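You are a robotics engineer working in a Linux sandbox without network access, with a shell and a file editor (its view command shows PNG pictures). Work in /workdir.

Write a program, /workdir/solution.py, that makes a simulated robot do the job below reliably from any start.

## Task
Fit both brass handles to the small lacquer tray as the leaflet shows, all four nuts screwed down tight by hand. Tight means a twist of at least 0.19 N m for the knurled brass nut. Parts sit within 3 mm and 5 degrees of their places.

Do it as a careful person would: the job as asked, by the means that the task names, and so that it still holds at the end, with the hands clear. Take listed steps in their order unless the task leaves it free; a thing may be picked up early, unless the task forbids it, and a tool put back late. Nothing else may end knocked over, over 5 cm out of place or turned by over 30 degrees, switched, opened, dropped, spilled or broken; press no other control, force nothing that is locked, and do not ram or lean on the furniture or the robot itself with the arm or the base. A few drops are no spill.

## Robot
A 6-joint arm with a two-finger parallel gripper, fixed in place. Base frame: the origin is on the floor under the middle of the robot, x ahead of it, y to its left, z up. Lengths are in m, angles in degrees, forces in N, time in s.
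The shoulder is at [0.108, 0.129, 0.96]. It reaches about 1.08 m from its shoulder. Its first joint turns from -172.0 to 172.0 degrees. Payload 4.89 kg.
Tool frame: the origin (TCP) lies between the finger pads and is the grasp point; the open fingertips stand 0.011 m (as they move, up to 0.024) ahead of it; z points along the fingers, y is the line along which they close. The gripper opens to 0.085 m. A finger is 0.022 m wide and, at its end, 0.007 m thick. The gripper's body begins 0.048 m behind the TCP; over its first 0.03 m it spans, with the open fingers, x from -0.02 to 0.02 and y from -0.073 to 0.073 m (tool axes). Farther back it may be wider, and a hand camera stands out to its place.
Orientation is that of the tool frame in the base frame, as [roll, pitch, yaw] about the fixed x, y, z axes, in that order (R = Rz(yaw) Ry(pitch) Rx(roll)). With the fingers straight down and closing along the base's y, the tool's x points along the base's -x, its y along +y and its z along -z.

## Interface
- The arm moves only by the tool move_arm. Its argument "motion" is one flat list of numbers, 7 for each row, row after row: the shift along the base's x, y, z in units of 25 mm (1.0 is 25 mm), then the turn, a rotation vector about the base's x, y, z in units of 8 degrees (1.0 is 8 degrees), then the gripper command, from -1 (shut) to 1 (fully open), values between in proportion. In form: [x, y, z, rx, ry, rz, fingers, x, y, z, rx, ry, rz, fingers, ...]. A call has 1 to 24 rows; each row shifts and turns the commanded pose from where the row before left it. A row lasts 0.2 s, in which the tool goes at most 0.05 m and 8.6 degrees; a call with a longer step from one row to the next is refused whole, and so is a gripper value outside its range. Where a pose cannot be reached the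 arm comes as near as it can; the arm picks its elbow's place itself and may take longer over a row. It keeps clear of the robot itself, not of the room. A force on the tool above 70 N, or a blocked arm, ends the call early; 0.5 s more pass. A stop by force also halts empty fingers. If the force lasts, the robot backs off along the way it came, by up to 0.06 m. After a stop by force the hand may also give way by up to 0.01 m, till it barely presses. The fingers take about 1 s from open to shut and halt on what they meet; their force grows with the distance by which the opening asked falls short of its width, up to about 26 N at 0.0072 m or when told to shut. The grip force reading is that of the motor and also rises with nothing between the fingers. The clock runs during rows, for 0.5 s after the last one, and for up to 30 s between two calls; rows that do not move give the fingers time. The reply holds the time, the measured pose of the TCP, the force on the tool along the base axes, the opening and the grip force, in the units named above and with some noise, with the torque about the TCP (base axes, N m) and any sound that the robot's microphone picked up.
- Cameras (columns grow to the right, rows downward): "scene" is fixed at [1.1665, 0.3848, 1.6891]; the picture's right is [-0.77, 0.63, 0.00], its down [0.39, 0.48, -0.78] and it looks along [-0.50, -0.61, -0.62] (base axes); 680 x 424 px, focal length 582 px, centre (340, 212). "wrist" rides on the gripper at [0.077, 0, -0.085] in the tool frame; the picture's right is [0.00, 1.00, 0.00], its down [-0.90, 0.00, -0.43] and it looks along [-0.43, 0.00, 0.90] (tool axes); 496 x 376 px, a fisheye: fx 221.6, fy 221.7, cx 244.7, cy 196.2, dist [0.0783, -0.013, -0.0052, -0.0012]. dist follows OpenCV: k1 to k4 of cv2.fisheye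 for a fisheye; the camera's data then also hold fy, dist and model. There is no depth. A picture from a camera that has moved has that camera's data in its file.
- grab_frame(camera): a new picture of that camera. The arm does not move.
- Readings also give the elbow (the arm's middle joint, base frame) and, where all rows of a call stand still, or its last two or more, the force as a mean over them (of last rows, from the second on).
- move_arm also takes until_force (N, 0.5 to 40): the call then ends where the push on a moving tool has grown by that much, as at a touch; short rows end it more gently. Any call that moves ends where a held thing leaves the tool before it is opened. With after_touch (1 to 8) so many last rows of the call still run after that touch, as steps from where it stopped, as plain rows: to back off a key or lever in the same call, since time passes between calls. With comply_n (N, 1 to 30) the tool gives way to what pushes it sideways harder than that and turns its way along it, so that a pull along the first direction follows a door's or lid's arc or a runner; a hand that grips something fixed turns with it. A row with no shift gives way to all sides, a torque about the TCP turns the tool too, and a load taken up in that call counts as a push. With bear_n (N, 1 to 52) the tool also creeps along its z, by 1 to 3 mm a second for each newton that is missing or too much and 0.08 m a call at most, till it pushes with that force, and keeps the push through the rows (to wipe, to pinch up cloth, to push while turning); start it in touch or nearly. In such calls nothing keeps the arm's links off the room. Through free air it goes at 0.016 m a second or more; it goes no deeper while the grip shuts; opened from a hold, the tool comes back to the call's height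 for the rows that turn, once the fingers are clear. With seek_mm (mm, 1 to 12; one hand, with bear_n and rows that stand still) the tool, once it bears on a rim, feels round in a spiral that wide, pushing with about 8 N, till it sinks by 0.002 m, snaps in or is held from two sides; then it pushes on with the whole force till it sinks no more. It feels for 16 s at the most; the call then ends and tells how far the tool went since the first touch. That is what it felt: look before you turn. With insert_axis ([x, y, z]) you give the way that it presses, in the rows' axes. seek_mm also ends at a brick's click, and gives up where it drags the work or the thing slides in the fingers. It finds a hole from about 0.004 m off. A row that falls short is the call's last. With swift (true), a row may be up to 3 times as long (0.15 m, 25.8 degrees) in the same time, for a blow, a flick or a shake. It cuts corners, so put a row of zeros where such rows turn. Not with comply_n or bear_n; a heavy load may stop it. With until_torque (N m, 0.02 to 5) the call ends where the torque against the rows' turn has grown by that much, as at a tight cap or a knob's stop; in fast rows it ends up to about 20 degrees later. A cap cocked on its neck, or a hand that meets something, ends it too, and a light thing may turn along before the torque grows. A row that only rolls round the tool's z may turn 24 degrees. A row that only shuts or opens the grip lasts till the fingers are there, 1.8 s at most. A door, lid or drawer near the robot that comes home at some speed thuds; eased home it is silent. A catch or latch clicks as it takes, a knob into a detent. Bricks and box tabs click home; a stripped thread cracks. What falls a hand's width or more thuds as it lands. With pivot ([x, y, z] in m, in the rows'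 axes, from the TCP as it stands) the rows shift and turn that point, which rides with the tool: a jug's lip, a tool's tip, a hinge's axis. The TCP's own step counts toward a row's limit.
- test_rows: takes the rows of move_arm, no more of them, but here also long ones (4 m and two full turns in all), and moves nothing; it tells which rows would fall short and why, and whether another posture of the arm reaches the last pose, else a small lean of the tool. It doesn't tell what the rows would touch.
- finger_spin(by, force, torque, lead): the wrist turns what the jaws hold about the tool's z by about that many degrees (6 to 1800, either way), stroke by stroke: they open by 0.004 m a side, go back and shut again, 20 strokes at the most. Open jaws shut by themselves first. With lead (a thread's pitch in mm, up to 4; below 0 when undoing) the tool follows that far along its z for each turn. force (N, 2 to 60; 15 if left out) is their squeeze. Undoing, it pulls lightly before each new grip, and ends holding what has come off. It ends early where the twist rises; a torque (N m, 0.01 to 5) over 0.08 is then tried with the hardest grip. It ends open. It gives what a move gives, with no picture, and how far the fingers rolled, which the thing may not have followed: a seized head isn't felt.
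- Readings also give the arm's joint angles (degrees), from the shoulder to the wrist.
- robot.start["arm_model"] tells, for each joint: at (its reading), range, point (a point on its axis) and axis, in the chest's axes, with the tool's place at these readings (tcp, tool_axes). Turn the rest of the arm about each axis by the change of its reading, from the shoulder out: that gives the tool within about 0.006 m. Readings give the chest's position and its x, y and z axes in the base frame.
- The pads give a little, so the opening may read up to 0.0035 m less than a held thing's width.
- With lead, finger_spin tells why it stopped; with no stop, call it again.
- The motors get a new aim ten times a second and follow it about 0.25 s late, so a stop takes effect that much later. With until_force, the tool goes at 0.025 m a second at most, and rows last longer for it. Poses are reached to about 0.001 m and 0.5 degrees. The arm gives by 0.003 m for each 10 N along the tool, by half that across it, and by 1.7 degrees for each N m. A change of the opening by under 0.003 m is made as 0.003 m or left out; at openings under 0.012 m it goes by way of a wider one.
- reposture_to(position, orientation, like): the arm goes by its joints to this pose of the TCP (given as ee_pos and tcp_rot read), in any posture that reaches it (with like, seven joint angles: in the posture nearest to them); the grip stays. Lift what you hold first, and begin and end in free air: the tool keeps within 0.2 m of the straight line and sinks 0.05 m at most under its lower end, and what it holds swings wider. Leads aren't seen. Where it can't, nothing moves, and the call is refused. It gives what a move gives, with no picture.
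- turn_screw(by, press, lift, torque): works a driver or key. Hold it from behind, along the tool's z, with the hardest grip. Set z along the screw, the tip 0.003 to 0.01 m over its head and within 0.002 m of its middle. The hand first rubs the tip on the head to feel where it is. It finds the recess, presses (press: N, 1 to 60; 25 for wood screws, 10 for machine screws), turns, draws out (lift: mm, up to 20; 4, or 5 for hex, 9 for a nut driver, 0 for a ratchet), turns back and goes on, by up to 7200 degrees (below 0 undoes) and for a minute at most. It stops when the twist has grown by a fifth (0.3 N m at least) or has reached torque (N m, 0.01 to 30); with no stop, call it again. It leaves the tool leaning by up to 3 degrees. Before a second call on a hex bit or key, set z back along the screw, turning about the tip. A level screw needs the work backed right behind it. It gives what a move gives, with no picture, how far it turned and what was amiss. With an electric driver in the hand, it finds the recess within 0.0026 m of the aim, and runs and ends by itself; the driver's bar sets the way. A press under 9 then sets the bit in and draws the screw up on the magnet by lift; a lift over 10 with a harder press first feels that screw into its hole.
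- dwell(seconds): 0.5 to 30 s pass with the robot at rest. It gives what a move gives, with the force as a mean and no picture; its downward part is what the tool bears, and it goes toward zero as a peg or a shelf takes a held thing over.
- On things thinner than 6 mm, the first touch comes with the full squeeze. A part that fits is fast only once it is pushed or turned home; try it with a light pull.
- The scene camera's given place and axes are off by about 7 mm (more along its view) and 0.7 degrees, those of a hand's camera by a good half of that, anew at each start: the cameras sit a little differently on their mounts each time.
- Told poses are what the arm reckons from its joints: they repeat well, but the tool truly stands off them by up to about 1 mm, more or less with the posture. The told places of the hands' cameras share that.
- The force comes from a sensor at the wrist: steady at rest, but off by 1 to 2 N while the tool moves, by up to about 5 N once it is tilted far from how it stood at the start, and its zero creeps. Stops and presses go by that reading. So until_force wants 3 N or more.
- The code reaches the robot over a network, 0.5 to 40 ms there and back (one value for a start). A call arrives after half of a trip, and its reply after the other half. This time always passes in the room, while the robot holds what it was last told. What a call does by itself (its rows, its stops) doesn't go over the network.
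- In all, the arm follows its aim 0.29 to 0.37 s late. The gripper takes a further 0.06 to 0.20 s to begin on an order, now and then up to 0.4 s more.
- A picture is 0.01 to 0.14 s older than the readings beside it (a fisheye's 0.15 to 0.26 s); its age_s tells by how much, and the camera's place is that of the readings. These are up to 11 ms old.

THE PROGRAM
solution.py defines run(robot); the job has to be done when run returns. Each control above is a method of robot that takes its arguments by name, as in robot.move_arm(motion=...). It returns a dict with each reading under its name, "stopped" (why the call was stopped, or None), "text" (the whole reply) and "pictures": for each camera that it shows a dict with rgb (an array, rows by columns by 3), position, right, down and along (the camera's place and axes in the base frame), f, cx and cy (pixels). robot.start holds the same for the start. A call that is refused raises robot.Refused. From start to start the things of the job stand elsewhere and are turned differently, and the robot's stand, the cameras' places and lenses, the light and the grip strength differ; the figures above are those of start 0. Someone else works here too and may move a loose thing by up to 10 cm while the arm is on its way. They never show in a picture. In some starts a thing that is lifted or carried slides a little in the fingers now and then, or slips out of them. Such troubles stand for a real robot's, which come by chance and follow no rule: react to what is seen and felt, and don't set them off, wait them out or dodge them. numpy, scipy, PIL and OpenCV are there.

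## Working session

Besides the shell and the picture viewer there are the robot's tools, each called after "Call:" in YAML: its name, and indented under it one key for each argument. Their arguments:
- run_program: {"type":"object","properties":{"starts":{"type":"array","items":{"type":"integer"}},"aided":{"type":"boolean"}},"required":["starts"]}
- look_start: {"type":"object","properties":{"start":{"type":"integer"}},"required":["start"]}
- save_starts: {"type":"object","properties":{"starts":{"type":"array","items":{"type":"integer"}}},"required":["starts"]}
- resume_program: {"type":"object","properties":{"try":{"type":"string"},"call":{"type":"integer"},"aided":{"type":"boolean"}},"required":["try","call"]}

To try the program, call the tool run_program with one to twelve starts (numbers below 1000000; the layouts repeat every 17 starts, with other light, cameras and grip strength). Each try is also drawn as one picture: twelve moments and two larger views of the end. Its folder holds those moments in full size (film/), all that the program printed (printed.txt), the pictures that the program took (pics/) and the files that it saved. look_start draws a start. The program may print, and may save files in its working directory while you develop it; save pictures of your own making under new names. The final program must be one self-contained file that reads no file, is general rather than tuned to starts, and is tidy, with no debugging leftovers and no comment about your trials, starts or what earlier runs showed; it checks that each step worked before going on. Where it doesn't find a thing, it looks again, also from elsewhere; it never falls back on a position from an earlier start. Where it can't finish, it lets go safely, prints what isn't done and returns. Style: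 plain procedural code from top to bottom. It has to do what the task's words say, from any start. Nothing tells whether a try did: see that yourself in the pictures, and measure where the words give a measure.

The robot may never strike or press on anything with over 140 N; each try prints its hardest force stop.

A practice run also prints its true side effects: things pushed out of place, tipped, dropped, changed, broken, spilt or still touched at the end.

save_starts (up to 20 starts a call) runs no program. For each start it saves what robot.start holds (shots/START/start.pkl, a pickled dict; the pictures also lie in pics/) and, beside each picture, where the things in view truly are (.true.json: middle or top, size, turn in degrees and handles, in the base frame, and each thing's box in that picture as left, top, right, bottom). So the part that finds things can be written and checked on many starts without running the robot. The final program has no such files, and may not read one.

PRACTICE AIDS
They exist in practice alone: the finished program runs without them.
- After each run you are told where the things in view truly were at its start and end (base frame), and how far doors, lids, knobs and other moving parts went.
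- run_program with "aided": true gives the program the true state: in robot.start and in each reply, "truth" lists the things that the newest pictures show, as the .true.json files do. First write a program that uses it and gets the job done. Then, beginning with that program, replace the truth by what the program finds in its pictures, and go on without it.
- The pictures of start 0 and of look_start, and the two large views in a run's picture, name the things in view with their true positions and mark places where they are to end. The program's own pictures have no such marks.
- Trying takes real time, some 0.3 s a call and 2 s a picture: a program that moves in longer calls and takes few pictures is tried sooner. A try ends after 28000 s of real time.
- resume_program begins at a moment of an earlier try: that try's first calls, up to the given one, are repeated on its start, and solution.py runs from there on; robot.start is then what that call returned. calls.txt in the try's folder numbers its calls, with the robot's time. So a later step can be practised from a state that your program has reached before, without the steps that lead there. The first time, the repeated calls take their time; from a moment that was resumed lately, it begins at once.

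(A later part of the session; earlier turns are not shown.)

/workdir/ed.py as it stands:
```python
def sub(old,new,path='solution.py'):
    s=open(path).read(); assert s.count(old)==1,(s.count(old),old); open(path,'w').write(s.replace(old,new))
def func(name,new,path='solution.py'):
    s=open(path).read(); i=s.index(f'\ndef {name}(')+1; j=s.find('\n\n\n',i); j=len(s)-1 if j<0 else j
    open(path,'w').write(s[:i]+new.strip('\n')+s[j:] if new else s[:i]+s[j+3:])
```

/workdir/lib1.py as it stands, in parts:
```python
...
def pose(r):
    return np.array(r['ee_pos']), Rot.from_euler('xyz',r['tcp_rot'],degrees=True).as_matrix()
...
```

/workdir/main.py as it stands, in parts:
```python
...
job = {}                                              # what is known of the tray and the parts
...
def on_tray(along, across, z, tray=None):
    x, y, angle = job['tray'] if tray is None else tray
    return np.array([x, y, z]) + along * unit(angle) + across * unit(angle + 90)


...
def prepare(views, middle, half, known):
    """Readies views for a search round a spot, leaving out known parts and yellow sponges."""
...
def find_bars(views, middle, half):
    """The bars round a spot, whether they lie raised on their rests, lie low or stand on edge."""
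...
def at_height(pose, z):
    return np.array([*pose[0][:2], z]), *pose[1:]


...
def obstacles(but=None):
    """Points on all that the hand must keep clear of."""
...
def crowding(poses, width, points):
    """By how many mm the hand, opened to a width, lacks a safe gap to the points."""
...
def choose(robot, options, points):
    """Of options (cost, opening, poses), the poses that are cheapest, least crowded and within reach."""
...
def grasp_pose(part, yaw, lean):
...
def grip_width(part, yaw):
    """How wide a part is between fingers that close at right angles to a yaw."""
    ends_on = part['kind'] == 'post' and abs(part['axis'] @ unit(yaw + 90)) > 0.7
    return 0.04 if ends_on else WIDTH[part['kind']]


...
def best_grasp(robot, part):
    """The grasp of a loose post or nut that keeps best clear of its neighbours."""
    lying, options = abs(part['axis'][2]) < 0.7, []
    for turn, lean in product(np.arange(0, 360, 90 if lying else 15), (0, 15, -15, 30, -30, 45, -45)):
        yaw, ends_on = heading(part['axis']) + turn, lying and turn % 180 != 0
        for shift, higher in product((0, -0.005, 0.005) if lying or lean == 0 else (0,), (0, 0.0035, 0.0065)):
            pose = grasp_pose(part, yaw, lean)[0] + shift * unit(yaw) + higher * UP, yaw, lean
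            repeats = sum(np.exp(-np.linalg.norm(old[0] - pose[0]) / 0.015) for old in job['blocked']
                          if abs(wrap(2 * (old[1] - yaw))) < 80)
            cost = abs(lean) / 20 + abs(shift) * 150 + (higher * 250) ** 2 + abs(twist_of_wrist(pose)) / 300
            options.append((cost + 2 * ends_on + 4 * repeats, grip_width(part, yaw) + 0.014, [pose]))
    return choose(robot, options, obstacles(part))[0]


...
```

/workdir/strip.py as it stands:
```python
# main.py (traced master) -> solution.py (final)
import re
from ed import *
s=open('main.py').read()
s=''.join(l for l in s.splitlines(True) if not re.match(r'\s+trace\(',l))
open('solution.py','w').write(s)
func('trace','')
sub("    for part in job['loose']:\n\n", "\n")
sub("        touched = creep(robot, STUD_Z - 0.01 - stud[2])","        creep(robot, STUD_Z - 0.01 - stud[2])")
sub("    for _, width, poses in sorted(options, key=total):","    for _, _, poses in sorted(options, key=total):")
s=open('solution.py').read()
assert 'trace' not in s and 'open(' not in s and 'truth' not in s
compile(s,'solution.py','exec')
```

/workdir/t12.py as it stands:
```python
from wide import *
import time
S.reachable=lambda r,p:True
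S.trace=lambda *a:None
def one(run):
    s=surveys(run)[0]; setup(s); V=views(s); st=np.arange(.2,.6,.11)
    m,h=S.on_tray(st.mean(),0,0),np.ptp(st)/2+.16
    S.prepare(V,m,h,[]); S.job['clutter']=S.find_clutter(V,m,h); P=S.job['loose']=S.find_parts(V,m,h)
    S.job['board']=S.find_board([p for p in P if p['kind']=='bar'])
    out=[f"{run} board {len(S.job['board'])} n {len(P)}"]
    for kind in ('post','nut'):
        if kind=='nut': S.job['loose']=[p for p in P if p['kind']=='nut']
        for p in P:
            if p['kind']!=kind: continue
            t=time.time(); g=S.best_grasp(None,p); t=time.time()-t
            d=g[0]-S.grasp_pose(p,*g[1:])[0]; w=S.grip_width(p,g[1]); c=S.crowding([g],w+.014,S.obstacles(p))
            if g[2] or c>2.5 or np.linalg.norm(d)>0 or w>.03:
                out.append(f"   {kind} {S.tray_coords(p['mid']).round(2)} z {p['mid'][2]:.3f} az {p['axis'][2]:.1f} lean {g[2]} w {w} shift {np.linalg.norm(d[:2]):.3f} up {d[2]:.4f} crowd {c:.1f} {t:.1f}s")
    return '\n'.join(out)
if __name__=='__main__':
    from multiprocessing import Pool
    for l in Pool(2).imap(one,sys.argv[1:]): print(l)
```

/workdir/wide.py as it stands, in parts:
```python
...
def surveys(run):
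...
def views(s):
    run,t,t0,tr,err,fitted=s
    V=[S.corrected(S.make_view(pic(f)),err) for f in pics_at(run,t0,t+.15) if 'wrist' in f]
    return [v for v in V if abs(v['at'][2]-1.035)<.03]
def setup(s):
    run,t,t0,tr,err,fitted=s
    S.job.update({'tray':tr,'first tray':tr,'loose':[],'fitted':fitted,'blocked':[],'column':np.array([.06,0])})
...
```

View /workdir/runs/030_start72/film.png

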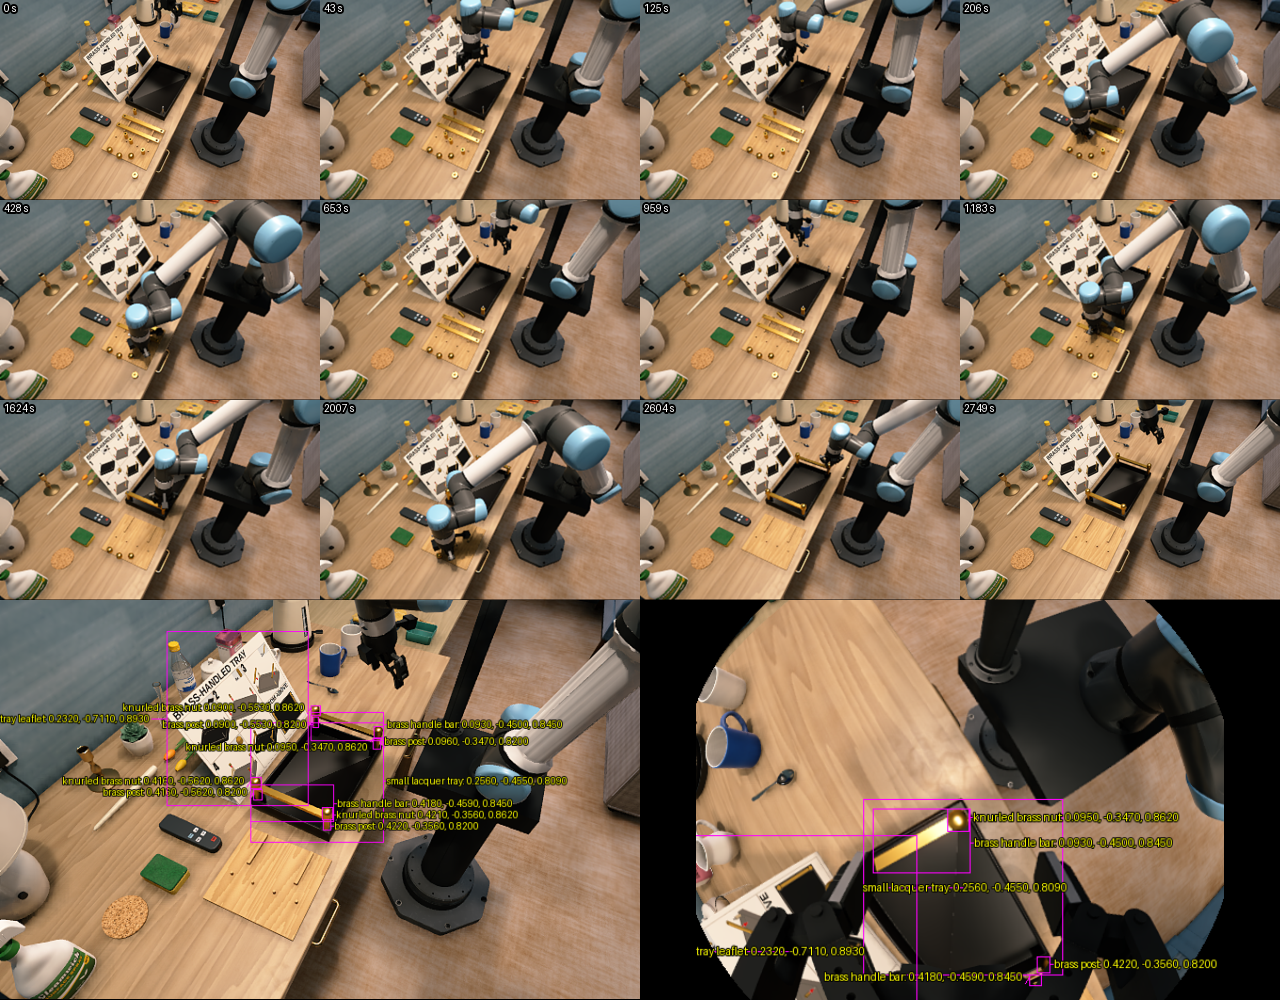

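```bash
cd /workdir && cp main.py solution.py && cat > e8.py <<'EOF'
from ed import *
sub('''            options.append((cost + 2 * ends_on + 4 * repeats, grip_width(part, yaw) + 0.014, [pose]))
    return choose(robot, options, obstacles(part))[0]''','''            descent = [at_height(pose, pose[0][2] + above) for above in (0, 0.012, 0.024, 0.036)]
            options.append((cost + 2 * ends_on + 4 * repeats, grip_width(part, yaw) + 0.014, descent))
    return choose(robot, options, obstacles(part))[0]''')
sub('''    """The grasp of a loose post or nut that keeps best clear of its neighbours."""''','''    """The grasp of a loose post or nut that keeps best clear of its neighbours, on the way down too."""''')
EOF
python3 e8.py && cp solution.py main.py && cat > t13.py <<'EOF'
from t12 import *
for run,mid,axis,olds in (('030_start72',[.4591,-.4644,.7689],[.38,.92,.03],((66.2,0),(157.5,15))),('030_start75',[.5547,-.6257,.7685],[.24,-.97,.02],((193.9,15),))):
    one(run); s=surveys(run)[0]; setup(s); V=views(s); m=S.on_tray(.365,0,0); S.prepare(V,m,.33,[]); S.job['loose']=S.find_bars(V,m,.33)
    p={'kind':'post','mid':np.array(mid),'axis':np.array(axis)/np.linalg.norm(axis)}
    for yaw,lean in olds:
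        g=S.grasp_pose(p,yaw,lean); print(run,'old',yaw,lean,[round(S.crowding([S.at_height(g,g[0][2]+a)],S.grip_width(p,yaw)+.014,S.obstacles(p)),1) for a in (0,.012,.024,.036)])
    g=S.best_grasp(None,p); print('new',round(g[1]),g[2],(g[0]-S.grasp_pose(p,*g[1:])[0]).round(4),[round(S.crowding([S.at_height(g,g[0][2]+a)],S.grip_width(p,g[1])+.014,S.obstacles(p)),1) for a in (0,.012,.024,.036)])
EOF
python3 t13.py; grep -A3 "look post" runs/030_start72/trace.txt | awk '$1>760 && $1<900' | cut -c1-110; grep -A2 "look post \[ 0.55" runs/030_start75/trace.txt | cut -c1-110; python3 t12.py 029_start{48,61,66} 026_start63 025_start19 030_start{72,80}
```

```text
030_start72 old 66.2 0 [np.float64(7.7), np.float64(6.6), np.float64(6.6), np.float64(6.2)]
030_start72 old 157.5 15 [np.float64(2.9), np.float64(3.1), np.float64(4.8), np.float64(1.2)]
new 68 0 [0.0019 0.0046 0.0035] [np.float64(5.1), np.float64(5.1), np.float64(5.1), np.float64(2.7)]
030_start75 old 193.9 15 [np.float64(8.4), np.float64(7.7), np.float64(2.6), 0.0]
new 14 0 [0.0049 0.0012 0.0065] [np.float64(3.4), np.float64(2.7), np.float64(0.4), 0.0]
850.9 look post [ 0.4593 -0.4643  0.7695] [0.39 0.92 0.03] 0.2547 moved [0.     0.0004 0.0005]
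850.9   chose 156.8539 15 crowding 2.1391
870.7   grip [-0.      0.0002  0.0003] 0.04 30.8 [-0.3  0.5  0.6]
872.1 SETBACK the post slipped out of the fingers
76.6 look post [ 0.5547 -0.6257  0.7685] [ 0.24 -0.97  0.02] 0.4572 moved [-0.      0.     -0.0003]
76.6   chose 193.8837 15 crowding 5.9428
97.0   touched 0.0112 [-0.1 -0.1  0.5]
--
587.0 look post [ 0.5548 -0.6257  0.7686] [ 0.25 -0.97  0.03] 0.4782 moved [ 0.0004 -0.0001 -0.0001]
587.0   chose 194.2197 30 crowding 5.2676
613.1   grip [0.0006 0.0008 0.0027] 0.0399 26.0 [0.6 0.7 6.7]
029_start48 board 1576 n 10
   nut [0.42 0.09] z 0.775 az 0.8 lean -15 w 0.0255 shift 0.000 up 0.0035 crowd 1.5 2.2s
   nut [ 0.49 -0.12] z 0.774 az 0.2 lean 0 w 0.0255 shift 0.005 up 0.0000 crowd 0.0 1.0s
029_start61 board 1576 n 10
   post [ 0.32 -0.11] z 0.789 az 1.0 lean 0 w 0.018 shift 0.005 up 0.0000 crowd 1.4 2.3s
   nut [ 0.37 -0.2 ] z 0.773 az -1.0 lean -15 w 0.0255 shift 0.000 up 0.0000 crowd 0.0 2.0s
029_start66 board 1576 n 10
   nut [ 0.37 -0.12] z 0.775 az 1.0 lean -30 w 0.0255 shift 0.000 up 0.0000 crowd 1.4 2.2s
026_start63 board 1576 n 10
   nut [ 0.45 -0.1 ] z 0.779 az 1.0 lean 0 w 0.0255 shift 0.000 up 0.0035 crowd 0.0 2.7s
   nut [0.47 0.15] z 0.775 az 1.0 lean -30 w 0.0255 shift 0.000 up 0.0000 crowd 0.0 3.0s
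   nut [0.5  0.03] z 0.775 az 1.0 lean 0 w 0.0255 shift 0.005 up 0.0000 crowd 0.0 2.8s
025_start19 board 1576 n 10
   post [ 0.35 -0.15] z 0.789 az 1.0 lean -15 w 0.018 shift 0.000 up 0.0000 crowd 0.0 2.5s
030_start72 board 1576 n 10
030_start80 board 1576 n 10
   nut [ 0.45 -0.1 ] z 0.779 az 1.0 lean 0 w 0.0255 shift 0.000 up 0.0035 crowd 0.0 2.6s
   nut [0.47 0.15] z 0.775 az 1.0 lean 0 w 0.0255 shift 0.005 up 0.0000 crowd 1.2 2.6s
   nut [0.5  0.04] z 0.774 az 1.0 lean 0 w 0.0255 shift 0.005 up 0.0000 crowd 2.1 2.5s
```

```bash
cd /workdir && python3 strip.py && cp solution.py final_b.py && grep -nE "trace|truth|open\(|SystemExit" solution.py; md5sum solution.py
```

```text
d3c219cba9b018f6f6a8892b5c8abb9a  solution.py
```

Call:
run_program:
  starts: [87,88,89,90,92,93,94,95,96,97,100,101]

```text
start 87: the program ran to its end; ended at 2303 s after 1224 calls; force stops 0; side effects: none; picture: runs/031_start87/film.png
truly, at the start (base frame, m): small lacquer tray middle [0.195, -0.495, 0.809], turned 8.0 degrees; brass post middle [0.555, -0.353, 0.78], turned 74.0 degrees; brass post middle [0.58, -0.458, 0.788], turned -135.0 degrees; brass post middle [0.544, -0.447, 0.788], turned -171.0 degrees; brass post middle [0.56, -0.596, 0.788], turned 79.0 degrees; brass handle bar middle [0.505, -0.482, 0.783], turned -180.0 degrees; brass handle bar middle [0.451, -0.482, 0.783], turned -180.0 degrees; knurled brass nut middle [0.653, -0.355, 0.772], turned -90.0 degrees; knurled brass nut middle [0.618, -0.453, 0.78], turned 0.0 degrees; knurled brass nut middle [0.618, -0.511, 0.78], turned 0.0 degrees; knurled brass nut middle [0.627, -0.64, 0.773], turned -177.0 degrees; handle parts board middle [0.535, -0.482, 0.77], turned -180.0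 degrees; tray leaflet middle [0.261, -0.753, 0.893], turned -179.0 degrees; remote power key middle [0.522, -0.65, 0.784], slid to -0.0 (shut 0.0, open 0.002)
truly, at the end (base frame, m): small lacquer tray middle [0.194, -0.494, 0.809], turned 7.0 degrees; brass post middle [0.02, -0.411, 0.82], turned 30.0 degrees; brass post middle [0.045, -0.616, 0.82], turned 164.0 degrees; brass post middle [0.368, -0.575, 0.82], turned 120.0 degrees; brass post middle [0.343, -0.371, 0.82], turned 29.0 degrees; brass handle bar middle [0.356, -0.473, 0.845], turned -173.0 degrees; brass handle bar middle [0.033, -0.513, 0.845], turned -173.0 degrees; knurled brass nut middle [0.344, -0.371, 0.862], turned 148.0 degrees; knurled brass nut middle [0.02, -0.411, 0.862], turned -44.0 degrees; knurled brass nut middle [0.045, -0.616, 0.862], turned -33.0 degrees; knurled brass nut middle [0.369, -0.576, 0.862], turned -148.0 degrees; teaspoon middle [-0.19, -0.69, 0.767], turned 80.0 degrees; right table drawer middle [-0.15, -0.51, 0.65], slid to 0.0 (shut 0.0, open 0.33)
truly, parts that move: remote power key slides from 0 (shut) to 2 (open) mm: -0 at the start, -0 to -0 on the way, -0 at the end; remote louder key slides from 0 (shut) to 2 (open) mm: -0 at the start, -0 to -0 on the way, -0 at the end; remote quieter key slides from 0 (shut) to 2 (open) mm: -0 at the start, -0 to -0 on the way, -0 at the end; remote channel key slides from 0 (shut) to 2 (open) mm: -0 at the start, -0 to -0 on the way, -0 at the end; left table drawer slides from 0 (shut) to 330 (open) mm: 0 at the start, 0 to 0 on the way, 0 at the end; remote mute key slides from 0 (shut) to 2 (open) mm: -0 at the start, -0 to -0 on the way, -0 at the end; right table drawer slides from 0 (shut) to 330 (open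) mm: 0 at the start, 0 to 0 on the way, 0 at the end
A nut holds 0.26 N m.
A nut holds 0.29 N m.
A nut holds 0.28 N m.
A nut holds 0.29 N m.
Both handles are fitted and all four nuts are tight.

start 88: the program ran to its end; ended at 1979 s after 1053 calls; force stops 0; side effects: none; picture: runs/031_start88/film.png
truly, at the start (base frame, m): small lacquer tray middle [0.215, -0.536, 0.809], turned 179.0 degrees; brass post middle [0.589, -0.418, 0.788], turned -76.0 degrees; brass post middle [0.645, -0.481, 0.788], turned 177.0 degrees; brass post middle [0.674, -0.519, 0.788], turned 139.0 degrees; brass post middle [0.652, -0.661, 0.78], turned -174.0 degrees; brass handle bar middle [0.555, -0.532, 0.783], turned 180.0 degrees; brass handle bar middle [0.501, -0.532, 0.783], turned 180.0 degrees; knurled brass nut middle [0.693, -0.402, 0.775], turned 65.0 degrees; knurled brass nut middle [0.706, -0.455, 0.775], turned 94.0 degrees; knurled brass nut middle [0.668, -0.561, 0.78], turned 0.0 degrees; knurled brass nut middle [0.668, -0.619, 0.78], turned 0.0 degrees; handle parts board middle [0.585, -0.532, 0.77], turned 180.0 degrees; tray leaflet middle [0.26, -0.793, 0.893], turned -178.0 degrees
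truly, at the end (base frame, m): small lacquer tray middle [0.215, -0.536, 0.809], turned 179.0 degrees; brass post middle [0.38, -0.436, 0.82], turned -159.0 degrees; brass post middle [0.375, -0.642, 0.82], turned 136.0 degrees; brass post middle [0.05, -0.634, 0.82], turned 110.0 degrees; brass post middle [0.055, -0.429, 0.82], turned 156.0 degrees; brass handle bar middle [0.378, -0.54, 0.845], turned 179.0 degrees; brass handle bar middle [0.053, -0.532, 0.845], turned 178.0 degrees; knurled brass nut middle [0.055, -0.429, 0.862], turned 17.0 degrees; knurled brass nut middle [0.05, -0.635, 0.862], turned 88.0 degrees; knurled brass nut middle [0.38, -0.437, 0.862], turned -52.0 degrees; knurled brass nut middle [0.376, -0.643, 0.862], turned -53.0 degrees; right table drawer middle [-0.1, -0.56, 0.65], slid to 0.0 (shut 0.0, open 0.33); teaspoon middle [-0.14, -0.74, 0.767], turned 80.0 degrees; tray leaflet middle [0.26, -0.793, 0.893], turned -178.0 degrees
truly, parts that move: right table drawer slides from 0 (shut) to 330 (open) mm: 0 at the start, 0 to 0 on the way, 0 at the end; remote power key slides from 0 (shut) to 2 (open) mm: -0 at the start, -0 to -0 on the way, -0 at the end; remote louder key slides from 0 (shut) to 2 (open) mm: -0 at the start, -0 to -0 on the way, -0 at the end; remote quieter key slides from 0 (shut) to 2 (open) mm: -0 at the start, -0 to -0 on the way, -0 at the end; remote channel key slides from 0 (shut) to 2 (open) mm: -0 at the start, -0 to -0 on the way, -0 at the end; left table drawer slides from 0 (shut) to 330 (open) mm: 0 at the start, 0 to 0 on the way, 0 at the end; remote mute key slides from 0 (shut) to 2 (open) mm: -0 at the start, -0 to -0 on the way, -0 at the end
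A nut holds 0.29 N m.
A nut holds 0.36 N m.
Setback: the fingers did not close on the nut
A nut holds 0.41 N m.
A nut holds 0.34 N m.
Both handles are fitted and all four nuts are tight.

start 89: the program ran to its end; ended at 2465 s after 1370 calls; force stops 0; side effects: none; picture: runs/031_start89/film.png
truly, at the start (base frame, m): small lacquer tray middle [0.256, -0.456, 0.809], turned 178.0 degrees; brass post middle [0.64, -0.353, 0.788], turned 164.0 degrees; brass post middle [0.607, -0.464, 0.788], turned 103.0 degrees; brass post middle [0.466, -0.499, 0.78], turned -71.0 degrees; brass post middle [0.621, -0.428, 0.788], turned -23.0 degrees; brass handle bar middle [0.567, -0.425, 0.783], turned -178.0 degrees; brass handle bar middle [0.513, -0.426, 0.783], turned -178.0 degrees; knurled brass nut middle [0.743, -0.334, 0.772], turned 117.0 degrees; knurled brass nut middle [0.679, -0.393, 0.78], turned 2.0 degrees; knurled brass nut middle [0.701, -0.441, 0.78], turned -56.0 degrees; knurled brass nut middle [0.698, -0.495, 0.78], turned 77.0 degrees; handle parts board middle [0.597, -0.424, 0.77], turned -178.0 degrees
truly, at the end (base frame, m): small lacquer tray middle [0.255, -0.453, 0.809], turned 178.0 degrees; brass post middle [0.413, -0.563, 0.82], turned 65.0 degrees; brass post middle [0.096, -0.343, 0.82], turned 45.0 degrees; brass post middle [0.422, -0.357, 0.82], turned -173.0 degrees; brass post middle [0.088, -0.549, 0.82], turned -47.0 degrees; brass handle bar middle [0.417, -0.46, 0.845], turned 177.0 degrees; brass handle bar middle [0.093, -0.446, 0.845], turned 178.0 degrees; knurled brass nut middle [0.422, -0.357, 0.862], turned -83.0 degrees; knurled brass nut middle [0.087, -0.549, 0.862],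 turned -66.0 degrees; knurled brass nut middle [0.096, -0.343, 0.862], turned -175.0 degrees; knurled brass nut middle [0.413, -0.563, 0.862], turned 27.0 degrees; tray leaflet middle [0.232, -0.711, 0.893], turned -179.0 degrees
truly, parts that move: left table drawer slides from 0 (shut) to 330 (open) mm: 0 at the start, 0 to 0 on the way, 0 at the end; remote power key slides from 0 (shut) to 2 (open) mm: -0 at the start, -0 to -0 on the way, -0 at the end; remote louder key slides from 0 (shut) to 2 (open) mm: -0 at the start, -0 to -0 on the way, -0 at the end; remote quieter key slides from 0 (shut) to 2 (open) mm: -0 at the start, -0 to -0 on the way, -0 at the end; remote channel key slides from 0 (shut) to 2 (open) mm: -0 at the start, -0 to -0 on the way, -0 at the end; remote mute key slides from 0 (shut) to 2 (open) mm: -0 at the start, -0 to -0 on the way, -0 at the end; right table drawer slides from 0 (shut) to 330 (open) mm: 0 at the start, 0 to 0 on the way, 0 at the end; spray trigger turns from 0 (shut) to 20 (open) degrees: -0 at the start, -0 to -0 on the way, -0 at the end
Setback: the post slipped out of the fingers
A nut holds 0.27 N m.
A nut holds 0.32 N m.
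A nut holds 0.35 N m.
Setback: the fingers did not close on the nut
A nut holds 0.33 N m.
Both handles are fitted and all four nuts are tight.

start 90: the program ran to its end; ended at 1892 s after 1017 calls; force stops 0; side effects: none; picture: runs/031_start90/film.png
truly, at the start (base frame, m): small lacquer tray middle [0.162, -0.604, 0.809], turned -177.0 degrees; brass post middle [0.569, -0.524, 0.788], turned 73.0 degrees; brass post middle [0.569, -0.455, 0.78], turned -6.0 degrees; brass post middle [0.55, -0.573, 0.788], turned 177.0 degrees; brass post middle [0.586, -0.664, 0.788], turned -132.0 degrees; brass handle bar middle [0.489, -0.586, 0.783], turned 177.0 degrees; brass handle bar middle [0.435, -0.583, 0.783], turned 177.0 degrees; knurled brass nut middle [0.649, -0.463, 0.772], turned -16.0 degrees; knurled brass nut middle [0.603, -0.562, 0.78], turned -3.0 degrees; knurled brass nut middle [0.653, -0.597, 0.772], turned 64.0 degrees; knurled brass nut middle [0.654, -0.682, 0.772], turned 5.0 degrees
truly, at the end (base frame, m): small lacquer tray middle [0.163, -0.602, 0.809], turned -177.0 degrees; brass post middle [0.331, -0.697, 0.82], turned 35.0 degrees; brass post middle [-0.005, -0.507, 0.82], turned -36.0 degrees; brass post middle [0.005, -0.712, 0.82], turned 143.0 degrees; brass post middle [0.321, -0.492, 0.82], turned -155.0 degrees; brass handle bar middle [0.325, -0.595, 0.845], turned -177.0 degrees; brass handle bar middle [0.001, -0.61, 0.845], turned -178.0 degrees; knurled brass nut middle [-0.004, -0.506, 0.862], turned -98.0 degrees; knurled brass nut middle [0.321, -0.491, 0.862], turned -51.0 degrees; knurled brass nut middle [0.005, -0.712, 0.862], turned -24.0 degrees; knurled brass nut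 middle [0.331, -0.697, 0.862], turned -73.0 degrees; teaspoon middle [-0.19, -0.79, 0.767], turned 80.0 degrees; right table drawer middle [-0.15, -0.61, 0.65], slid to 0.0 (shut 0.0, open 0.33)
truly, parts that move: right table drawer slides from 0 (shut) to 330 (open) mm: 0 at the start, 0 to 0 on the way, 0 at the end; remote power key slides from 0 (shut) to 2 (open) mm: -0 at the start, -0 to -0 on the way, -0 at the end; remote louder key slides from 0 (shut) to 2 (open) mm: -0 at the start, -0 to -0 on the way, -0 at the end; remote quieter key slides from 0 (shut) to 2 (open) mm: -0 at the start, -0 to -0 on the way, -0 at the end; remote channel key slides from 0 (shut) to 2 (open) mm: -0 at the start, -0 to -0 on the way, -0 at the end; left table drawer slides from 0 (shut) to 330 (open) mm: 0 at the start, 0 to 0 on the way, 0 at the end; remote mute key slides from 0 (shut) to 2 (open) mm: -0 at the start, -0 to -0 on the way, -0 at the end
A nut holds 0.34 N m.
A nut holds 0.46 N m.
A nut holds 0.62 N m.
Setback: the fingers did not close on the nut
A nut holds 0.38 N m.
Both handles are fitted and all four nuts are tight.

start 92: the program ran to its end; ended at 2430 s after 1398 calls; force stops 0; side effects: none; picture: runs/031_start92/film.png
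truly, at the start (base frame, m): small lacquer tray middle [0.196, -0.485, 0.809], turned 178.0 degrees; brass post middle [0.565, -0.329, 0.768], turned 4.0 degrees; brass post middle [0.555, -0.626, 0.768], turned -166.0 degrees; brass post middle [0.416, -0.45, 0.78], turned 147.0 degrees; brass post middle [0.54, -0.483, 0.788], turned 118.0 degrees; brass handle bar middle [0.505, -0.482, 0.783], turned 180.0 degrees; brass handle bar middle [0.451, -0.482, 0.783], turned 180.0 degrees; knurled brass nut middle [0.618, -0.395, 0.78], turned 0.0 degrees; knurled brass nut middle [0.641, -0.449, 0.78], turned 173.0 degrees; knurled brass nut middle [0.634, -0.524, 0.78], turned 25.0 degrees; knurled brass nut middle [0.618, -0.569, 0.78], turned 0.0 degrees
truly, at the end (base frame, m): small lacquer tray middle [0.195, -0.482, 0.809], turned 178.0 degrees; brass post middle [0.361, -0.385, 0.82], turned 155.0 degrees; brass post middle [0.029, -0.579, 0.82], turned -115.0 degrees; brass post middle [0.354, -0.59, 0.82], turned 29.0 degrees; brass handle bar middle [0.033, -0.476, 0.845], turned 178.0 degrees; brass handle bar middle [0.358, -0.489, 0.845], turned 178.0 degrees; knurled brass nut middle [0.362, -0.385, 0.862], turned -55.0 degrees; knurled brass nut middle [0.354, -0.591, 0.862], turned 126.0 degrees; knurled brass nut middle [0.028, -0.579, 0.862], turned -26.0 degrees; knurled brass nut middle [0.036, -0.374, 0.862], turned -53.0 degrees; tray leaflet middle [0.181, -0.738, 0.893], turned -177.0 degrees
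truly, parts that move: left table drawer slides from 0 (shut) to 330 (open) mm: 0 at the start, 0 to 0 on the way, 0 at the end; remote power key slides from 0 (shut) to 2 (open) mm: -0 at the start, -0 to -0 on the way, -0 at the end; remote louder key slides from 0 (shut) to 2 (open) mm: -0 at the start, -0 to -0 on the way, -0 at the end; remote quieter key slides from 0 (shut) to 2 (open) mm: -0 at the start, -0 to -0 on the way, -0 at the end; remote channel key slides from 0 (shut) to 2 (open) mm: -0 at the start, -0 to -0 on the way, -0 at the end; remote mute key slides from 0 (shut) to 2 (open) mm: -0 at the start, -0 to -0 on the way, -0 at the end; spray trigger turns from 0 (shut) to 20 (open) degrees: -0 at the start, -0 to -0 on the way, -0 at the end; table lamp switch slides from 0 (shut) to 2 (open) mm: -0 at the start, -0 to -0 on the way, -0 at the end
Setback: the post slipped out of the fingers
Setback: the post slipped out of the fingers
A nut holds 0.42 N m.
A nut holds 0.51 N m.
A nut holds 0.59 N m.
Setback: the nut slipped out of the fingers
A nut holds 0.40 N m.
Both handles are fitted and all four nuts are tight.

start 93: the program ran to its end; ended at 2408 s after 1430 calls; force stops 0; side effects: none; picture: runs/031_start93/film.png
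truly, at the start (base frame, m): small lacquer tray middle [0.256, -0.508, 0.809], turned -179.0 degrees; brass post middle [0.671, -0.418, 0.788], turned 120.0 degrees; brass post middle [0.647, -0.539, 0.788], turned -10.0 degrees; brass post middle [0.642, -0.373, 0.788], turned 6.0 degrees; brass post middle [0.642, -0.491, 0.788], turned -141.0 degrees; brass handle bar middle [0.605, -0.482, 0.783], turned -180.0 degrees; brass handle bar middle [0.551, -0.482, 0.783], turned -180.0 degrees; knurled brass nut middle [0.756, -0.371, 0.775], turned -126.0 degrees; knurled brass nut middle [0.712, -0.461, 0.78], turned 106.0 degrees; knurled brass nut middle [0.729, -0.528, 0.78], turned 85.0 degrees; knurled brass nut middle [0.762, -0.616, 0.772], turned 86.0 degrees
truly, at the end (base frame, m): small lacquer tray middle [0.256, -0.508, 0.809], turned -179.0 degrees; brass post middle [0.091, -0.409, 0.82], turned 69.0 degrees; brass post middle [0.42, -0.608, 0.82], turned -66.0 degrees; brass post middle [0.416, -0.401, 0.82], turned -67.0 degrees; brass post middle [0.095, -0.614, 0.82], turned 159.0 degrees; brass handle bar middle [0.419, -0.505, 0.845], turned -179.0 degrees; brass handle bar middle [0.094, -0.512, 0.845], turned -179.0 degrees; knurled brass nut middle [0.091, -0.408, 0.862], turned 111.0 degrees; knurled brass nut middle [0.417, -0.401, 0.862], turned 48.0 degrees; knurled brass nut middle [0.095, -0.614, 0.862], turned 46.0 degrees; knurled brass nut middle [0.421, -0.607, 0.862], turned -68.0 degrees; teaspoon middle [-0.09, -0.69, 0.767], turned 80.0 degrees; tray leaflet middle [0.267, -0.746, 0.893], turned -180.0 degrees; right table drawer middle [-0.05, -0.51, 0.65], slid to 0.0 (shut 0.0, open 0.33)
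truly, parts that move: right table drawer slides from 0 (shut) to 330 (open) mm: 0 at the start, 0 to 0 on the way, 0 at the end; remote power key slides from 0 (shut) to 2 (open) mm: -0 at the start, -0 to -0 on the way, -0 at the end; remote louder key slides from 0 (shut) to 2 (open) mm: -0 at the start, -0 to -0 on the way, -0 at the end; remote quieter key slides from 0 (shut) to 2 (open) mm: -0 at the start, -0 to -0 on the way, -0 at the end; remote channel key slides from 0 (shut) to 2 (open) mm: -0 at the start, -0 to -0 on the way, -0 at the end; left table drawer slides from 0 (shut) to 330 (open) mm: 0 at the start, 0 to 0 on the way, 0 at the end; remote mute key slides from 0 (shut) to 2 (open) mm: -0 at the start, -0 to -0 on the way, -0 at the end
Setback: the post slipped out of the fingers
Setback: the post slipped out of the fingers
A nut holds 0.44 N m.
Setback: the fingers did not close on the nut
Setback: the nut slipped out of the fingers
Setback: the nut slipped out of the fingers
A nut holds 0.45 N m.
A nut holds 0.41 N m.
A nut holds 0.40 N m.
Both handles are fitted and all four nuts are tight.

start 94: the program ran to its end; ended at 1834 s after 945 calls; force stops 0; side effects: none; picture: runs/031_start94/film.png
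truly, at the start (base frame, m): small lacquer tray middle [0.35, -0.467, 0.809], turned -178.0 degrees; brass post middle [0.82, -0.509, 0.768], turned -90.0 degrees; brass post middle [0.769, -0.305, 0.78], turned -65.0 degrees; brass post middle [0.714, -0.303, 0.78], turned 91.0 degrees; brass post middle [0.69, -0.545, 0.788], turned 155.0 degrees; brass handle bar middle [0.655, -0.432, 0.783], turned 180.0 degrees; brass handle bar middle [0.601, -0.432, 0.783], turned 180.0 degrees; knurled brass nut middle [0.768, -0.345, 0.78], turned 0.0 degrees; knurled brass nut middle [0.712, -0.383, 0.78], turned -168.0 degrees; knurled brass nut middle [0.772, -0.442, 0.78], turned -90.0 degrees; knurled brass nut middle [0.821, -0.562, 0.772], turned 131.0 degrees
truly, at the end (base frame, m): small lacquer tray middle [0.349, -0.467, 0.809], turned -178.0 degrees; brass post middle [0.189, -0.575, 0.82], turned 115.0 degrees; brass post middle [0.184, -0.37, 0.82], turned -97.0 degrees; brass post middle [0.515, -0.565, 0.82], turned 34.0 degrees; brass post middle [0.509, -0.359, 0.82], turned 82.0 degrees; brass handle bar middle [0.187, -0.471, 0.845], turned -178.0 degrees; brass handle bar middle [0.512, -0.461, 0.845], turned -178.0 degrees; knurled brass nut middle [0.509, -0.359, 0.862], turned -66.0 degrees; knurled brass nut middle [0.516, -0.565, 0.862], turned 139.0 degrees; knurled brass nut middle [0.19, -0.575, 0.862], turned -145.0 degrees; knurled brass nut middle [0.183, -0.369, 0.862], turned -10.0 degrees; teaspoon middle [-0.04, -0.64, 0.767], turned 80.0 degrees; right table drawer middle [0.0, -0.46, 0.65], slid to 0.0 (shut 0.0, open 0.33); tray leaflet middle [0.391, -0.718, 0.893], turned -180.0 degrees
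truly, parts that move: right table drawer slides from 0 (shut) to 330 (open) mm: 0 at the start, 0 to 0 on the way, 0 at the end; remote power key slides from 0 (shut) to 2 (open) mm: -0 at the start, -0 to -0 on the way, -0 at the end; remote louder key slides from 0 (shut) to 2 (open) mm: -0 at the start, -0 to -0 on the way, -0 at the end; remote quieter key slides from 0 (shut) to 2 (open) mm: -0 at the start, -0 to -0 on the way, -0 at the end; left table drawer slides from 0 (shut) to 330 (open) mm: 0 at the start, 0 to 0 on the way, 0 at the end; remote channel key slides from 0 (shut) to 2 (open) mm: -0 at the start, -0 to -0 on the way, -0 at the end; remote mute key slides from 0 (shut) to 2 (open) mm: -0 at the start, -0 to -0 on the way, -0 at the end
A nut holds 0.49 N m.
A nut holds 0.39 N m.
A nut holds 0.31 N m.
A nut holds 0.30 N m.
Both handles are fitted and all four nuts are tight.

start 95: the program ran to its end; ended at 2258 s after 1201 calls; force stops 0; side effects: none; picture: runs/031_start95/film.png
truly, at the start (base frame, m): small lacquer tray middle [0.261, -0.445, 0.809], turned -172.0 degrees; brass post middle [0.646, -0.5, 0.788], turned 71.0 degrees; brass post middle [0.613, -0.403, 0.788], turned 0.0 degrees; brass post middle [0.593, -0.509, 0.788], turned 50.0 degrees; brass post middle [0.649, -0.304, 0.78], turned 68.0 degrees; brass handle bar middle [0.555, -0.432, 0.783], turned 180.0 degrees; brass handle bar middle [0.501, -0.432, 0.783], turned 180.0 degrees; knurled brass nut middle [0.65, -0.372, 0.78], turned 80.0 degrees; knurled brass nut middle [0.734, -0.39, 0.773], turned 157.0 degrees; knurled brass nut middle [0.597, -0.465, 0.78], turned 34.0 degrees; knurled brass nut middle [0.656, -0.592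, 0.772], turned -158.0 degrees; handle parts board middle [0.585, -0.432, 0.77], turned -180.0 degrees
truly, at the end (base frame, m): small lacquer tray middle [0.261, -0.445, 0.809], turned -172.0 degrees; brass post middle [0.436, -0.524, 0.82], turned 30.0 degrees; brass post middle [0.114, -0.569, 0.82], turned -41.0 degrees; brass post middle [0.086, -0.365, 0.82], turned 57.0 degrees; brass post middle [0.408, -0.321, 0.82], turned 30.0 degrees; brass handle bar middle [0.1, -0.467, 0.845], turned -173.0 degrees; brass handle bar middle [0.422, -0.421, 0.845], turned -172.0 degrees; knurled brass nut middle [0.086, -0.365, 0.862], turned 21.0 degrees; knurled brass nut middle [0.437, -0.524, 0.862], turned -116.0 degrees; knurled brass nut middle [0.114, -0.569, 0.862], turned -41.0 degrees; knurled brass nut middle [0.409, -0.32, 0.862], turned 73.0 degrees; tray leaflet middle [0.25, -0.705, 0.893], turned 180.0 degrees; teaspoon middle [-0.14, -0.64, 0.767], turned 80.0 degrees
truly, parts that move: left table drawer slides from 0 (shut) to 330 (open) mm: 0 at the start, 0 to 0 on the way, 0 at the end; remote power key slides from 0 (shut) to 2 (open) mm: -0 at the start, -0 to -0 on the way, -0 at the end; remote louder key slides from 0 (shut) to 2 (open) mm: -0 at the start, -0 to -0 on the way, -0 at the end; remote quieter key slides from 0 (shut) to 2 (open) mm: -0 at the start, -0 to -0 on the way, -0 at the end; remote channel key slides from 0 (shut) to 2 (open) mm: -0 at the start, -0 to -0 on the way, -0 at the end; remote mute key slides from 0 (shut) to 2 (open) mm: -0 at the start, -0 to -0 on the way, -0 at the end; right table drawer slides from 0 (shut) to 330 (open) mm: 0 at the start, 0 to 0 on the way, 0 at the end
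A nut holds 0.43 N m.
A nut holds 0.31 N m.
A nut holds 0.37 N m.
A nut holds 0.39 N m.
Both handles are fitted and all four nuts are tight.

start 96: the program ran to its end; ended at 2117 s after 1186 calls; force stops 0; side effects: none; picture: runs/031_start96/film.png
truly, at the start (base frame, m): small lacquer tray middle [0.278, -0.489, 0.809], turned 179.0 degrees; brass post middle [0.664, -0.506, 0.788], turned 169.0 degrees; brass post middle [0.68, -0.451, 0.788], turned 5.0 degrees; brass post middle [0.702, -0.624, 0.768], turned 5.0 degrees; brass post middle [0.69, -0.566, 0.788], turned 5.0 degrees; brass handle bar middle [0.624, -0.484, 0.783], turned -175.0 degrees; brass handle bar middle [0.571, -0.489, 0.783], turned -175.0 degrees; knurled brass nut middle [0.744, -0.366, 0.78], turned 65.0 degrees; knurled brass nut middle [0.694, -0.403, 0.78], turned 49.0 degrees; knurled brass nut middle [0.739, -0.504, 0.78], turned 5.0 degrees; knurled brass nut middle [0.744, -0.561, 0.78], turned 5.0 degrees; handle parts board middle [0.654, -0.482, 0.77], turned -175.0 degrees
truly, at the end (base frame, m): small lacquer tray middle [0.279, -0.488, 0.809], turned 179.0 degrees; brass post middle [0.119, -0.381, 0.82], turned 87.0 degrees; brass post middle [0.114, -0.587, 0.82], turned -34.0 degrees; brass post middle [0.445, -0.388, 0.82], turned 111.0 degrees; brass post middle [0.44, -0.594, 0.82], turned -24.0 degrees; brass handle bar middle [0.117, -0.485, 0.845], turned 179.0 degrees; brass handle bar middle [0.441, -0.491, 0.845], turned 178.0 degrees; knurled brass nut middle [0.444, -0.389, 0.862], turned -10.0 degrees; knurled brass nut middle [0.439, -0.595, 0.862], turned 136.0 degrees; knurled brass nut middle [0.113, -0.587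, 0.862], turned -77.0 degrees; knurled brass nut middle [0.118, -0.381, 0.862], turned -105.0 degrees; tray leaflet middle [0.281, -0.733, 0.893], turned 178.0 degrees
truly, parts that move: right table drawer slides from 0 (shut) to 330 (open) mm: 0 at the start, 0 to 0 on the way, 0 at the end; remote power key slides from 0 (shut) to 2 (open) mm: -0 at the start, -0 to -0 on the way, -0 at the end; remote louder key slides from 0 (shut) to 2 (open) mm: -0 at the start, -0 to -0 on the way, -0 at the end; remote quieter key slides from 0 (shut) to 2 (open) mm: -0 at the start, -0 to -0 on the way, -0 at the end; remote channel key slides from 0 (shut) to 2 (open) mm: -0 at the start, -0 to -0 on the way, -0 at the end; left table drawer slides from 0 (shut) to 330 (open) mm: 0 at the start, 0 to 0 on the way, 0 at the end; remote mute key slides from 0 (shut) to 2 (open) mm: -0 at the start, -0 to -0 on the way, -0 at the end
A nut holds 0.46 N m.
Setback: the nut slipped out of the fingers
A nut holds 0.70 N m.
A nut holds 0.58 N m.
Setback: the fingers did not close on the nut
A nut holds 0.46 N m.
Both handles are fitted and all four nuts are tight.

start 97: the program ran to its end; ended at 3283 s after 1968 calls; force stops 0; side effects: none; picture: runs/031_start97/film.png
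truly, at the start (base frame, m): small lacquer tray middle [0.109, -0.513, 0.809], turned -178.0 degrees; brass post middle [0.528, -0.374, 0.788], turned 40.0 degrees; brass post middle [0.367, -0.503, 0.78], turned 54.0 degrees; brass post middle [0.368, -0.462, 0.78], turned 171.0 degrees; brass post middle [0.492, -0.584, 0.788], turned 18.0 degrees; brass handle bar middle [0.455, -0.482, 0.783], turned 180.0 degrees; brass handle bar middle [0.401, -0.482, 0.783], turned 180.0 degrees; knurled brass nut middle [0.576, -0.351, 0.775], turned 140.0 degrees; knurled brass nut middle [0.607, -0.462, 0.775], turned -86.0 degrees; knurled brass nut middle [0.568, -0.511, 0.78], turned 0.0 degrees; knurled brass nut middle [0.559, -0.595, 0.78], turned -170.0 degrees; teaspoon middle [-0.24, -0.69, 0.767], turned 80.0 degrees; tray leaflet middle [0.174, -0.766, 0.893], turned -179.0 degrees; mug middle [-0.36, -0.7, 0.807], turned 150.0 degrees
truly, at the end (base frame, m): small lacquer tray middle [0.109, -0.511, 0.809], turned -179.0 degrees; brass post middle [0.27, -0.404, 0.82], turned -6.0 degrees; brass post middle [0.273, -0.611, 0.82], turned -67.0 degrees; brass post middle [-0.052, -0.617, 0.82], turned 99.0 degrees; brass post middle [-0.056, -0.41, 0.82], turned -62.0 degrees; brass handle bar middle [0.271, -0.507, 0.845], turned -179.0 degrees; brass handle bar middle [-0.054, -0.513, 0.845], turned -179.0 degrees; knurled brass nut middle [-0.052, -0.617, 0.862], turned 125.0 degrees; knurled brass nut middle [-0.056, -0.411, 0.862], turned 173.0 degrees; knurled brass nut middle [0.274, -0.61, 0.862], turned -48.0 degrees; knurled brass nut middle [0.27, -0.404, 0.862], turned 140.0 degrees; teaspoon middle [-0.24, -0.69, 0.767], turned 80.0 degrees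; right table drawer middle [-0.2, -0.51, 0.65], slid to 0.0 (shut 0.0, open 0.33)
truly, parts that move: right table drawer slides from 0 (shut) to 330 (open) mm: 0 at the start, 0 to 0 on the way, 0 at the end; remote power key slides from 0 (shut) to 2 (open) mm: -0 at the start, -0 to -0 on the way, -0 at the end; remote louder key slides from 0 (shut) to 2 (open) mm: -0 at the start, -0 to -0 on the way, -0 at the end; remote quieter key slides from 0 (shut) to 2 (open) mm: -0 at the start, -0 to -0 on the way, -0 at the end; left table drawer slides from 0 (shut) to 330 (open) mm: 0 at the start, 0 to 0 on the way, 0 at the end; remote channel key slides from 0 (shut) to 2 (open) mm: -0 at the start, -0 to -0 on the way, -0 at the end; remote mute key slides from 0 (shut) to 2 (open) mm: -0 at the start, -0 to -0 on the way, -0 at the end; spray trigger turns from 0 (shut) to 20 (open) degrees: -0 at the start, -0 to -0 on the way, -0 at the end
Setback: the post slipped out of the fingers
Setback: the post slipped out of the fingers
Setback: the post slipped out of the fingers
Setback: the post slipped out of the fingers
Setback: the post slipped out of the fingers
Setback: the post slipped out of the fingers
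Setback: something is in the way of the fingers at the post
A nut holds 0.47 N m.
A nut holds 0.50 N m.
A nut holds 0.50 N m.
A nut holds 0.38 N m.
Both handles are fitted and all four nuts are tight.

start 100: the program ran to its end; ended at 2289 s after 1327 calls; force stops 0; side effects: none; picture: runs/031_start100/film.png
truly, at the start (base frame, m): small lacquer tray middle [0.373, -0.48, 0.809], turned 178.0 degrees; brass post middle [0.805, -0.589, 0.78], turned 134.0 degrees; brass post middle [0.709, -0.33, 0.768], turned 6.0 degrees; brass post middle [0.713, -0.511, 0.788], turned 0.0 degrees; brass post middle [0.703, -0.479, 0.788], turned -175.0 degrees; brass handle bar middle [0.655, -0.482, 0.783], turned -180.0 degrees; brass handle bar middle [0.601, -0.482, 0.783], turned -180.0 degrees; knurled brass nut middle [0.786, -0.369, 0.78], turned 133.0 degrees; knurled brass nut middle [0.768, -0.453, 0.78], turned 0.0 degrees; knurled brass nut middle [0.768, -0.511, 0.78], turned 0.0 degrees; knurled brass nut middle [0.744, -0.613, 0.775], turned -73.0 degrees; teaspoon middle [-0.04, -0.69, 0.767], turned 80.0 degrees; tray leaflet middle [0.398, -0.743, 0.893], turned 174.0 degrees; mug middle [-0.16, -0.7, 0.807], turned 150.0 degrees; milk jug middle [-0.03, -0.89, 0.81], turned -180.0 degrees; tumbler middle [0.12, -0.92, 0.806], turned 180.0 degrees
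truly, at the end (base frame, m): small lacquer tray middle [0.373, -0.479, 0.809], turned 178.0 degrees; brass post middle [0.54, -0.382, 0.82], turned 6.0 degrees; brass post middle [0.206, -0.576, 0.82], turned 65.0 degrees; brass post middle [0.532, -0.588, 0.82], turned -50.0 degrees; brass post middle [0.214, -0.37, 0.82], turned 147.0 degrees; brass handle bar middle [0.211, -0.472, 0.845], turned 178.0 degrees; brass handle bar middle [0.535, -0.485, 0.845], turned 178.0 degrees; knurled brass nut middle [0.214, -0.369, 0.862], turned 56.0 degrees; knurled brass nut middle [0.532, -0.588, 0.862], turned -77.0 degrees; knurled brass nut middle [0.206, -0.575, 0.862], turned -70.0 degrees; knurled brass nut middle [0.54, -0.382, 0.862], turned 159.0 degrees
truly, parts that move: left table drawer slides from 0 (shut) to 330 (open) mm: 0 at the start, 0 to 0 on the way, 0 at the end; remote power key slides from 0 (shut) to 2 (open) mm: -0 at the start, -0 to -0 on the way, -0 at the end; remote louder key slides from 0 (shut) to 2 (open) mm: -0 at the start, -0 to -0 on the way, -0 at the end; remote quieter key slides from 0 (shut) to 2 (open) mm: -0 at the start, -0 to -0 on the way, -0 at the end; remote channel key slides from 0 (shut) to 2 (open) mm: -0 at the start, -0 to -0 on the way, -0 at the end; remote mute key slides from 0 (shut) to 2 (open) mm: -0 at the start, -0 to -0 on the way, -0 at the end; right table drawer slides from 0 (shut) to 330 (open) mm: 0 at the start, 0 to 0 on the way, 0 at the end
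Setback: the post slipped out of the fingers
Setback: the post slipped out of the fingers
Setback: the arm cannot hold the pose
A nut holds 0.58 N m.
Setback: the nut slipped out of the fingers
A nut holds 0.60 N m.
A nut holds 0.67 N m.
A nut holds 0.47 N m.
Both handles are fitted and all four nuts are tight.

start 101: the program ran to its end; ended at 1873 s after 1003 calls; force stops 0; side effects: none; picture: runs/031_start101/film.png
truly, at the start (base frame, m): small lacquer tray middle [0.298, -0.536, 0.809], turned -172.0 degrees; brass post middle [0.774, -0.66, 0.78], turned 116.0 degrees; brass post middle [0.72, -0.597, 0.788], turned -109.0 degrees; brass post middle [0.803, -0.511, 0.78], turned -33.0 degrees; brass post middle [0.696, -0.645, 0.788], turned -56.0 degrees; brass handle bar middle [0.655, -0.532, 0.783], turned 180.0 degrees; brass handle bar middle [0.601, -0.532, 0.783], turned 180.0 degrees; knurled brass nut middle [0.696, -0.428, 0.78], turned 103.0 degrees; knurled brass nut middle [0.76, -0.511, 0.78], turned -28.0 degrees; knurled brass nut middle [0.768, -0.561, 0.78], turned 0.0 degrees; knurled brass nut middle [0.768, -0.619, 0.78], turned 0.0 degrees; teaspoon middle [-0.04, -0.74, 0.767], turned 80.0 degrees; mug middle [-0.16, -0.75, 0.807], turned 150.0 degrees; right table drawer middle [0.0, -0.56, 0.65], slid to 0.0 (shut 0.0, open 0.33); tray leaflet middle [0.362, -0.806, 0.893], turned -178.0 degrees; milk jug middle [-0.03, -0.94, 0.81], turned -180.0 degrees
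truly, at the end (base frame, m): small lacquer tray middle [0.298, -0.536, 0.809], turned -172.0 degrees; brass post middle [0.123, -0.456, 0.82], turned -14.0 degrees; brass post middle [0.445, -0.411, 0.82], turned -150.0 degrees; brass post middle [0.151, -0.661, 0.82], turned -69.0 degrees; brass post middle [0.474, -0.615, 0.82], turned -127.0 degrees; brass handle bar middle [0.459, -0.514, 0.845], turned -172.0 degrees; brass handle bar middle [0.137, -0.559, 0.845], turned -172.0 degrees; knurled brass nut middle [0.445, -0.411, 0.862], turned 48.0 degrees; knurled brass nut middle [0.122, -0.456, 0.862], turned -85.0 degrees; knurled brass nut middle [0.151, -0.66, 0.862], turned -58.0 degrees; knurled brass nut middle [0.474, -0.615, 0.862], turned -144.0 degrees; teaspoon middle [-0.04, -0.74, 0.767], turned 80.0 degrees; right table drawer middle [0.0, -0.56, 0.65], slid to 0.0 (shut 0.0, open 0.33)
truly, parts that move: right table drawer slides from 0 (shut) to 330 (open) mm: 0 at the start, 0 to 0 on the way, 0 at the end; remote power key slides from 0 (shut) to 2 (open) mm: -0 at the start, -0 to -0 on the way, -0 at the end; remote louder key slides from 0 (shut) to 2 (open) mm: -0 at the start, -0 to -0 on the way, -0 at the end; remote quieter key slides from 0 (shut) to 2 (open) mm: -0 at the start, -0 to -0 on the way, -0 at the end; remote channel key slides from 0 (shut) to 2 (open) mm: -0 at the start, -0 to -0 on the way, -0 at the end; left table drawer slides from 0 (shut) to 330 (open) mm: 0 at the start, 0 to 0 on the way, 0 at the end; remote mute key slides from 0 (shut) to 2 (open) mm: -0 at the start, -0 to -0 on the way, -0 at the end
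A nut holds 0.56 N m.
A nut holds 0.49 N m.
A nut holds 0.56 N m.
A nut holds 0.44 N m.
Both handles are fitted and all four nuts are tight.
```

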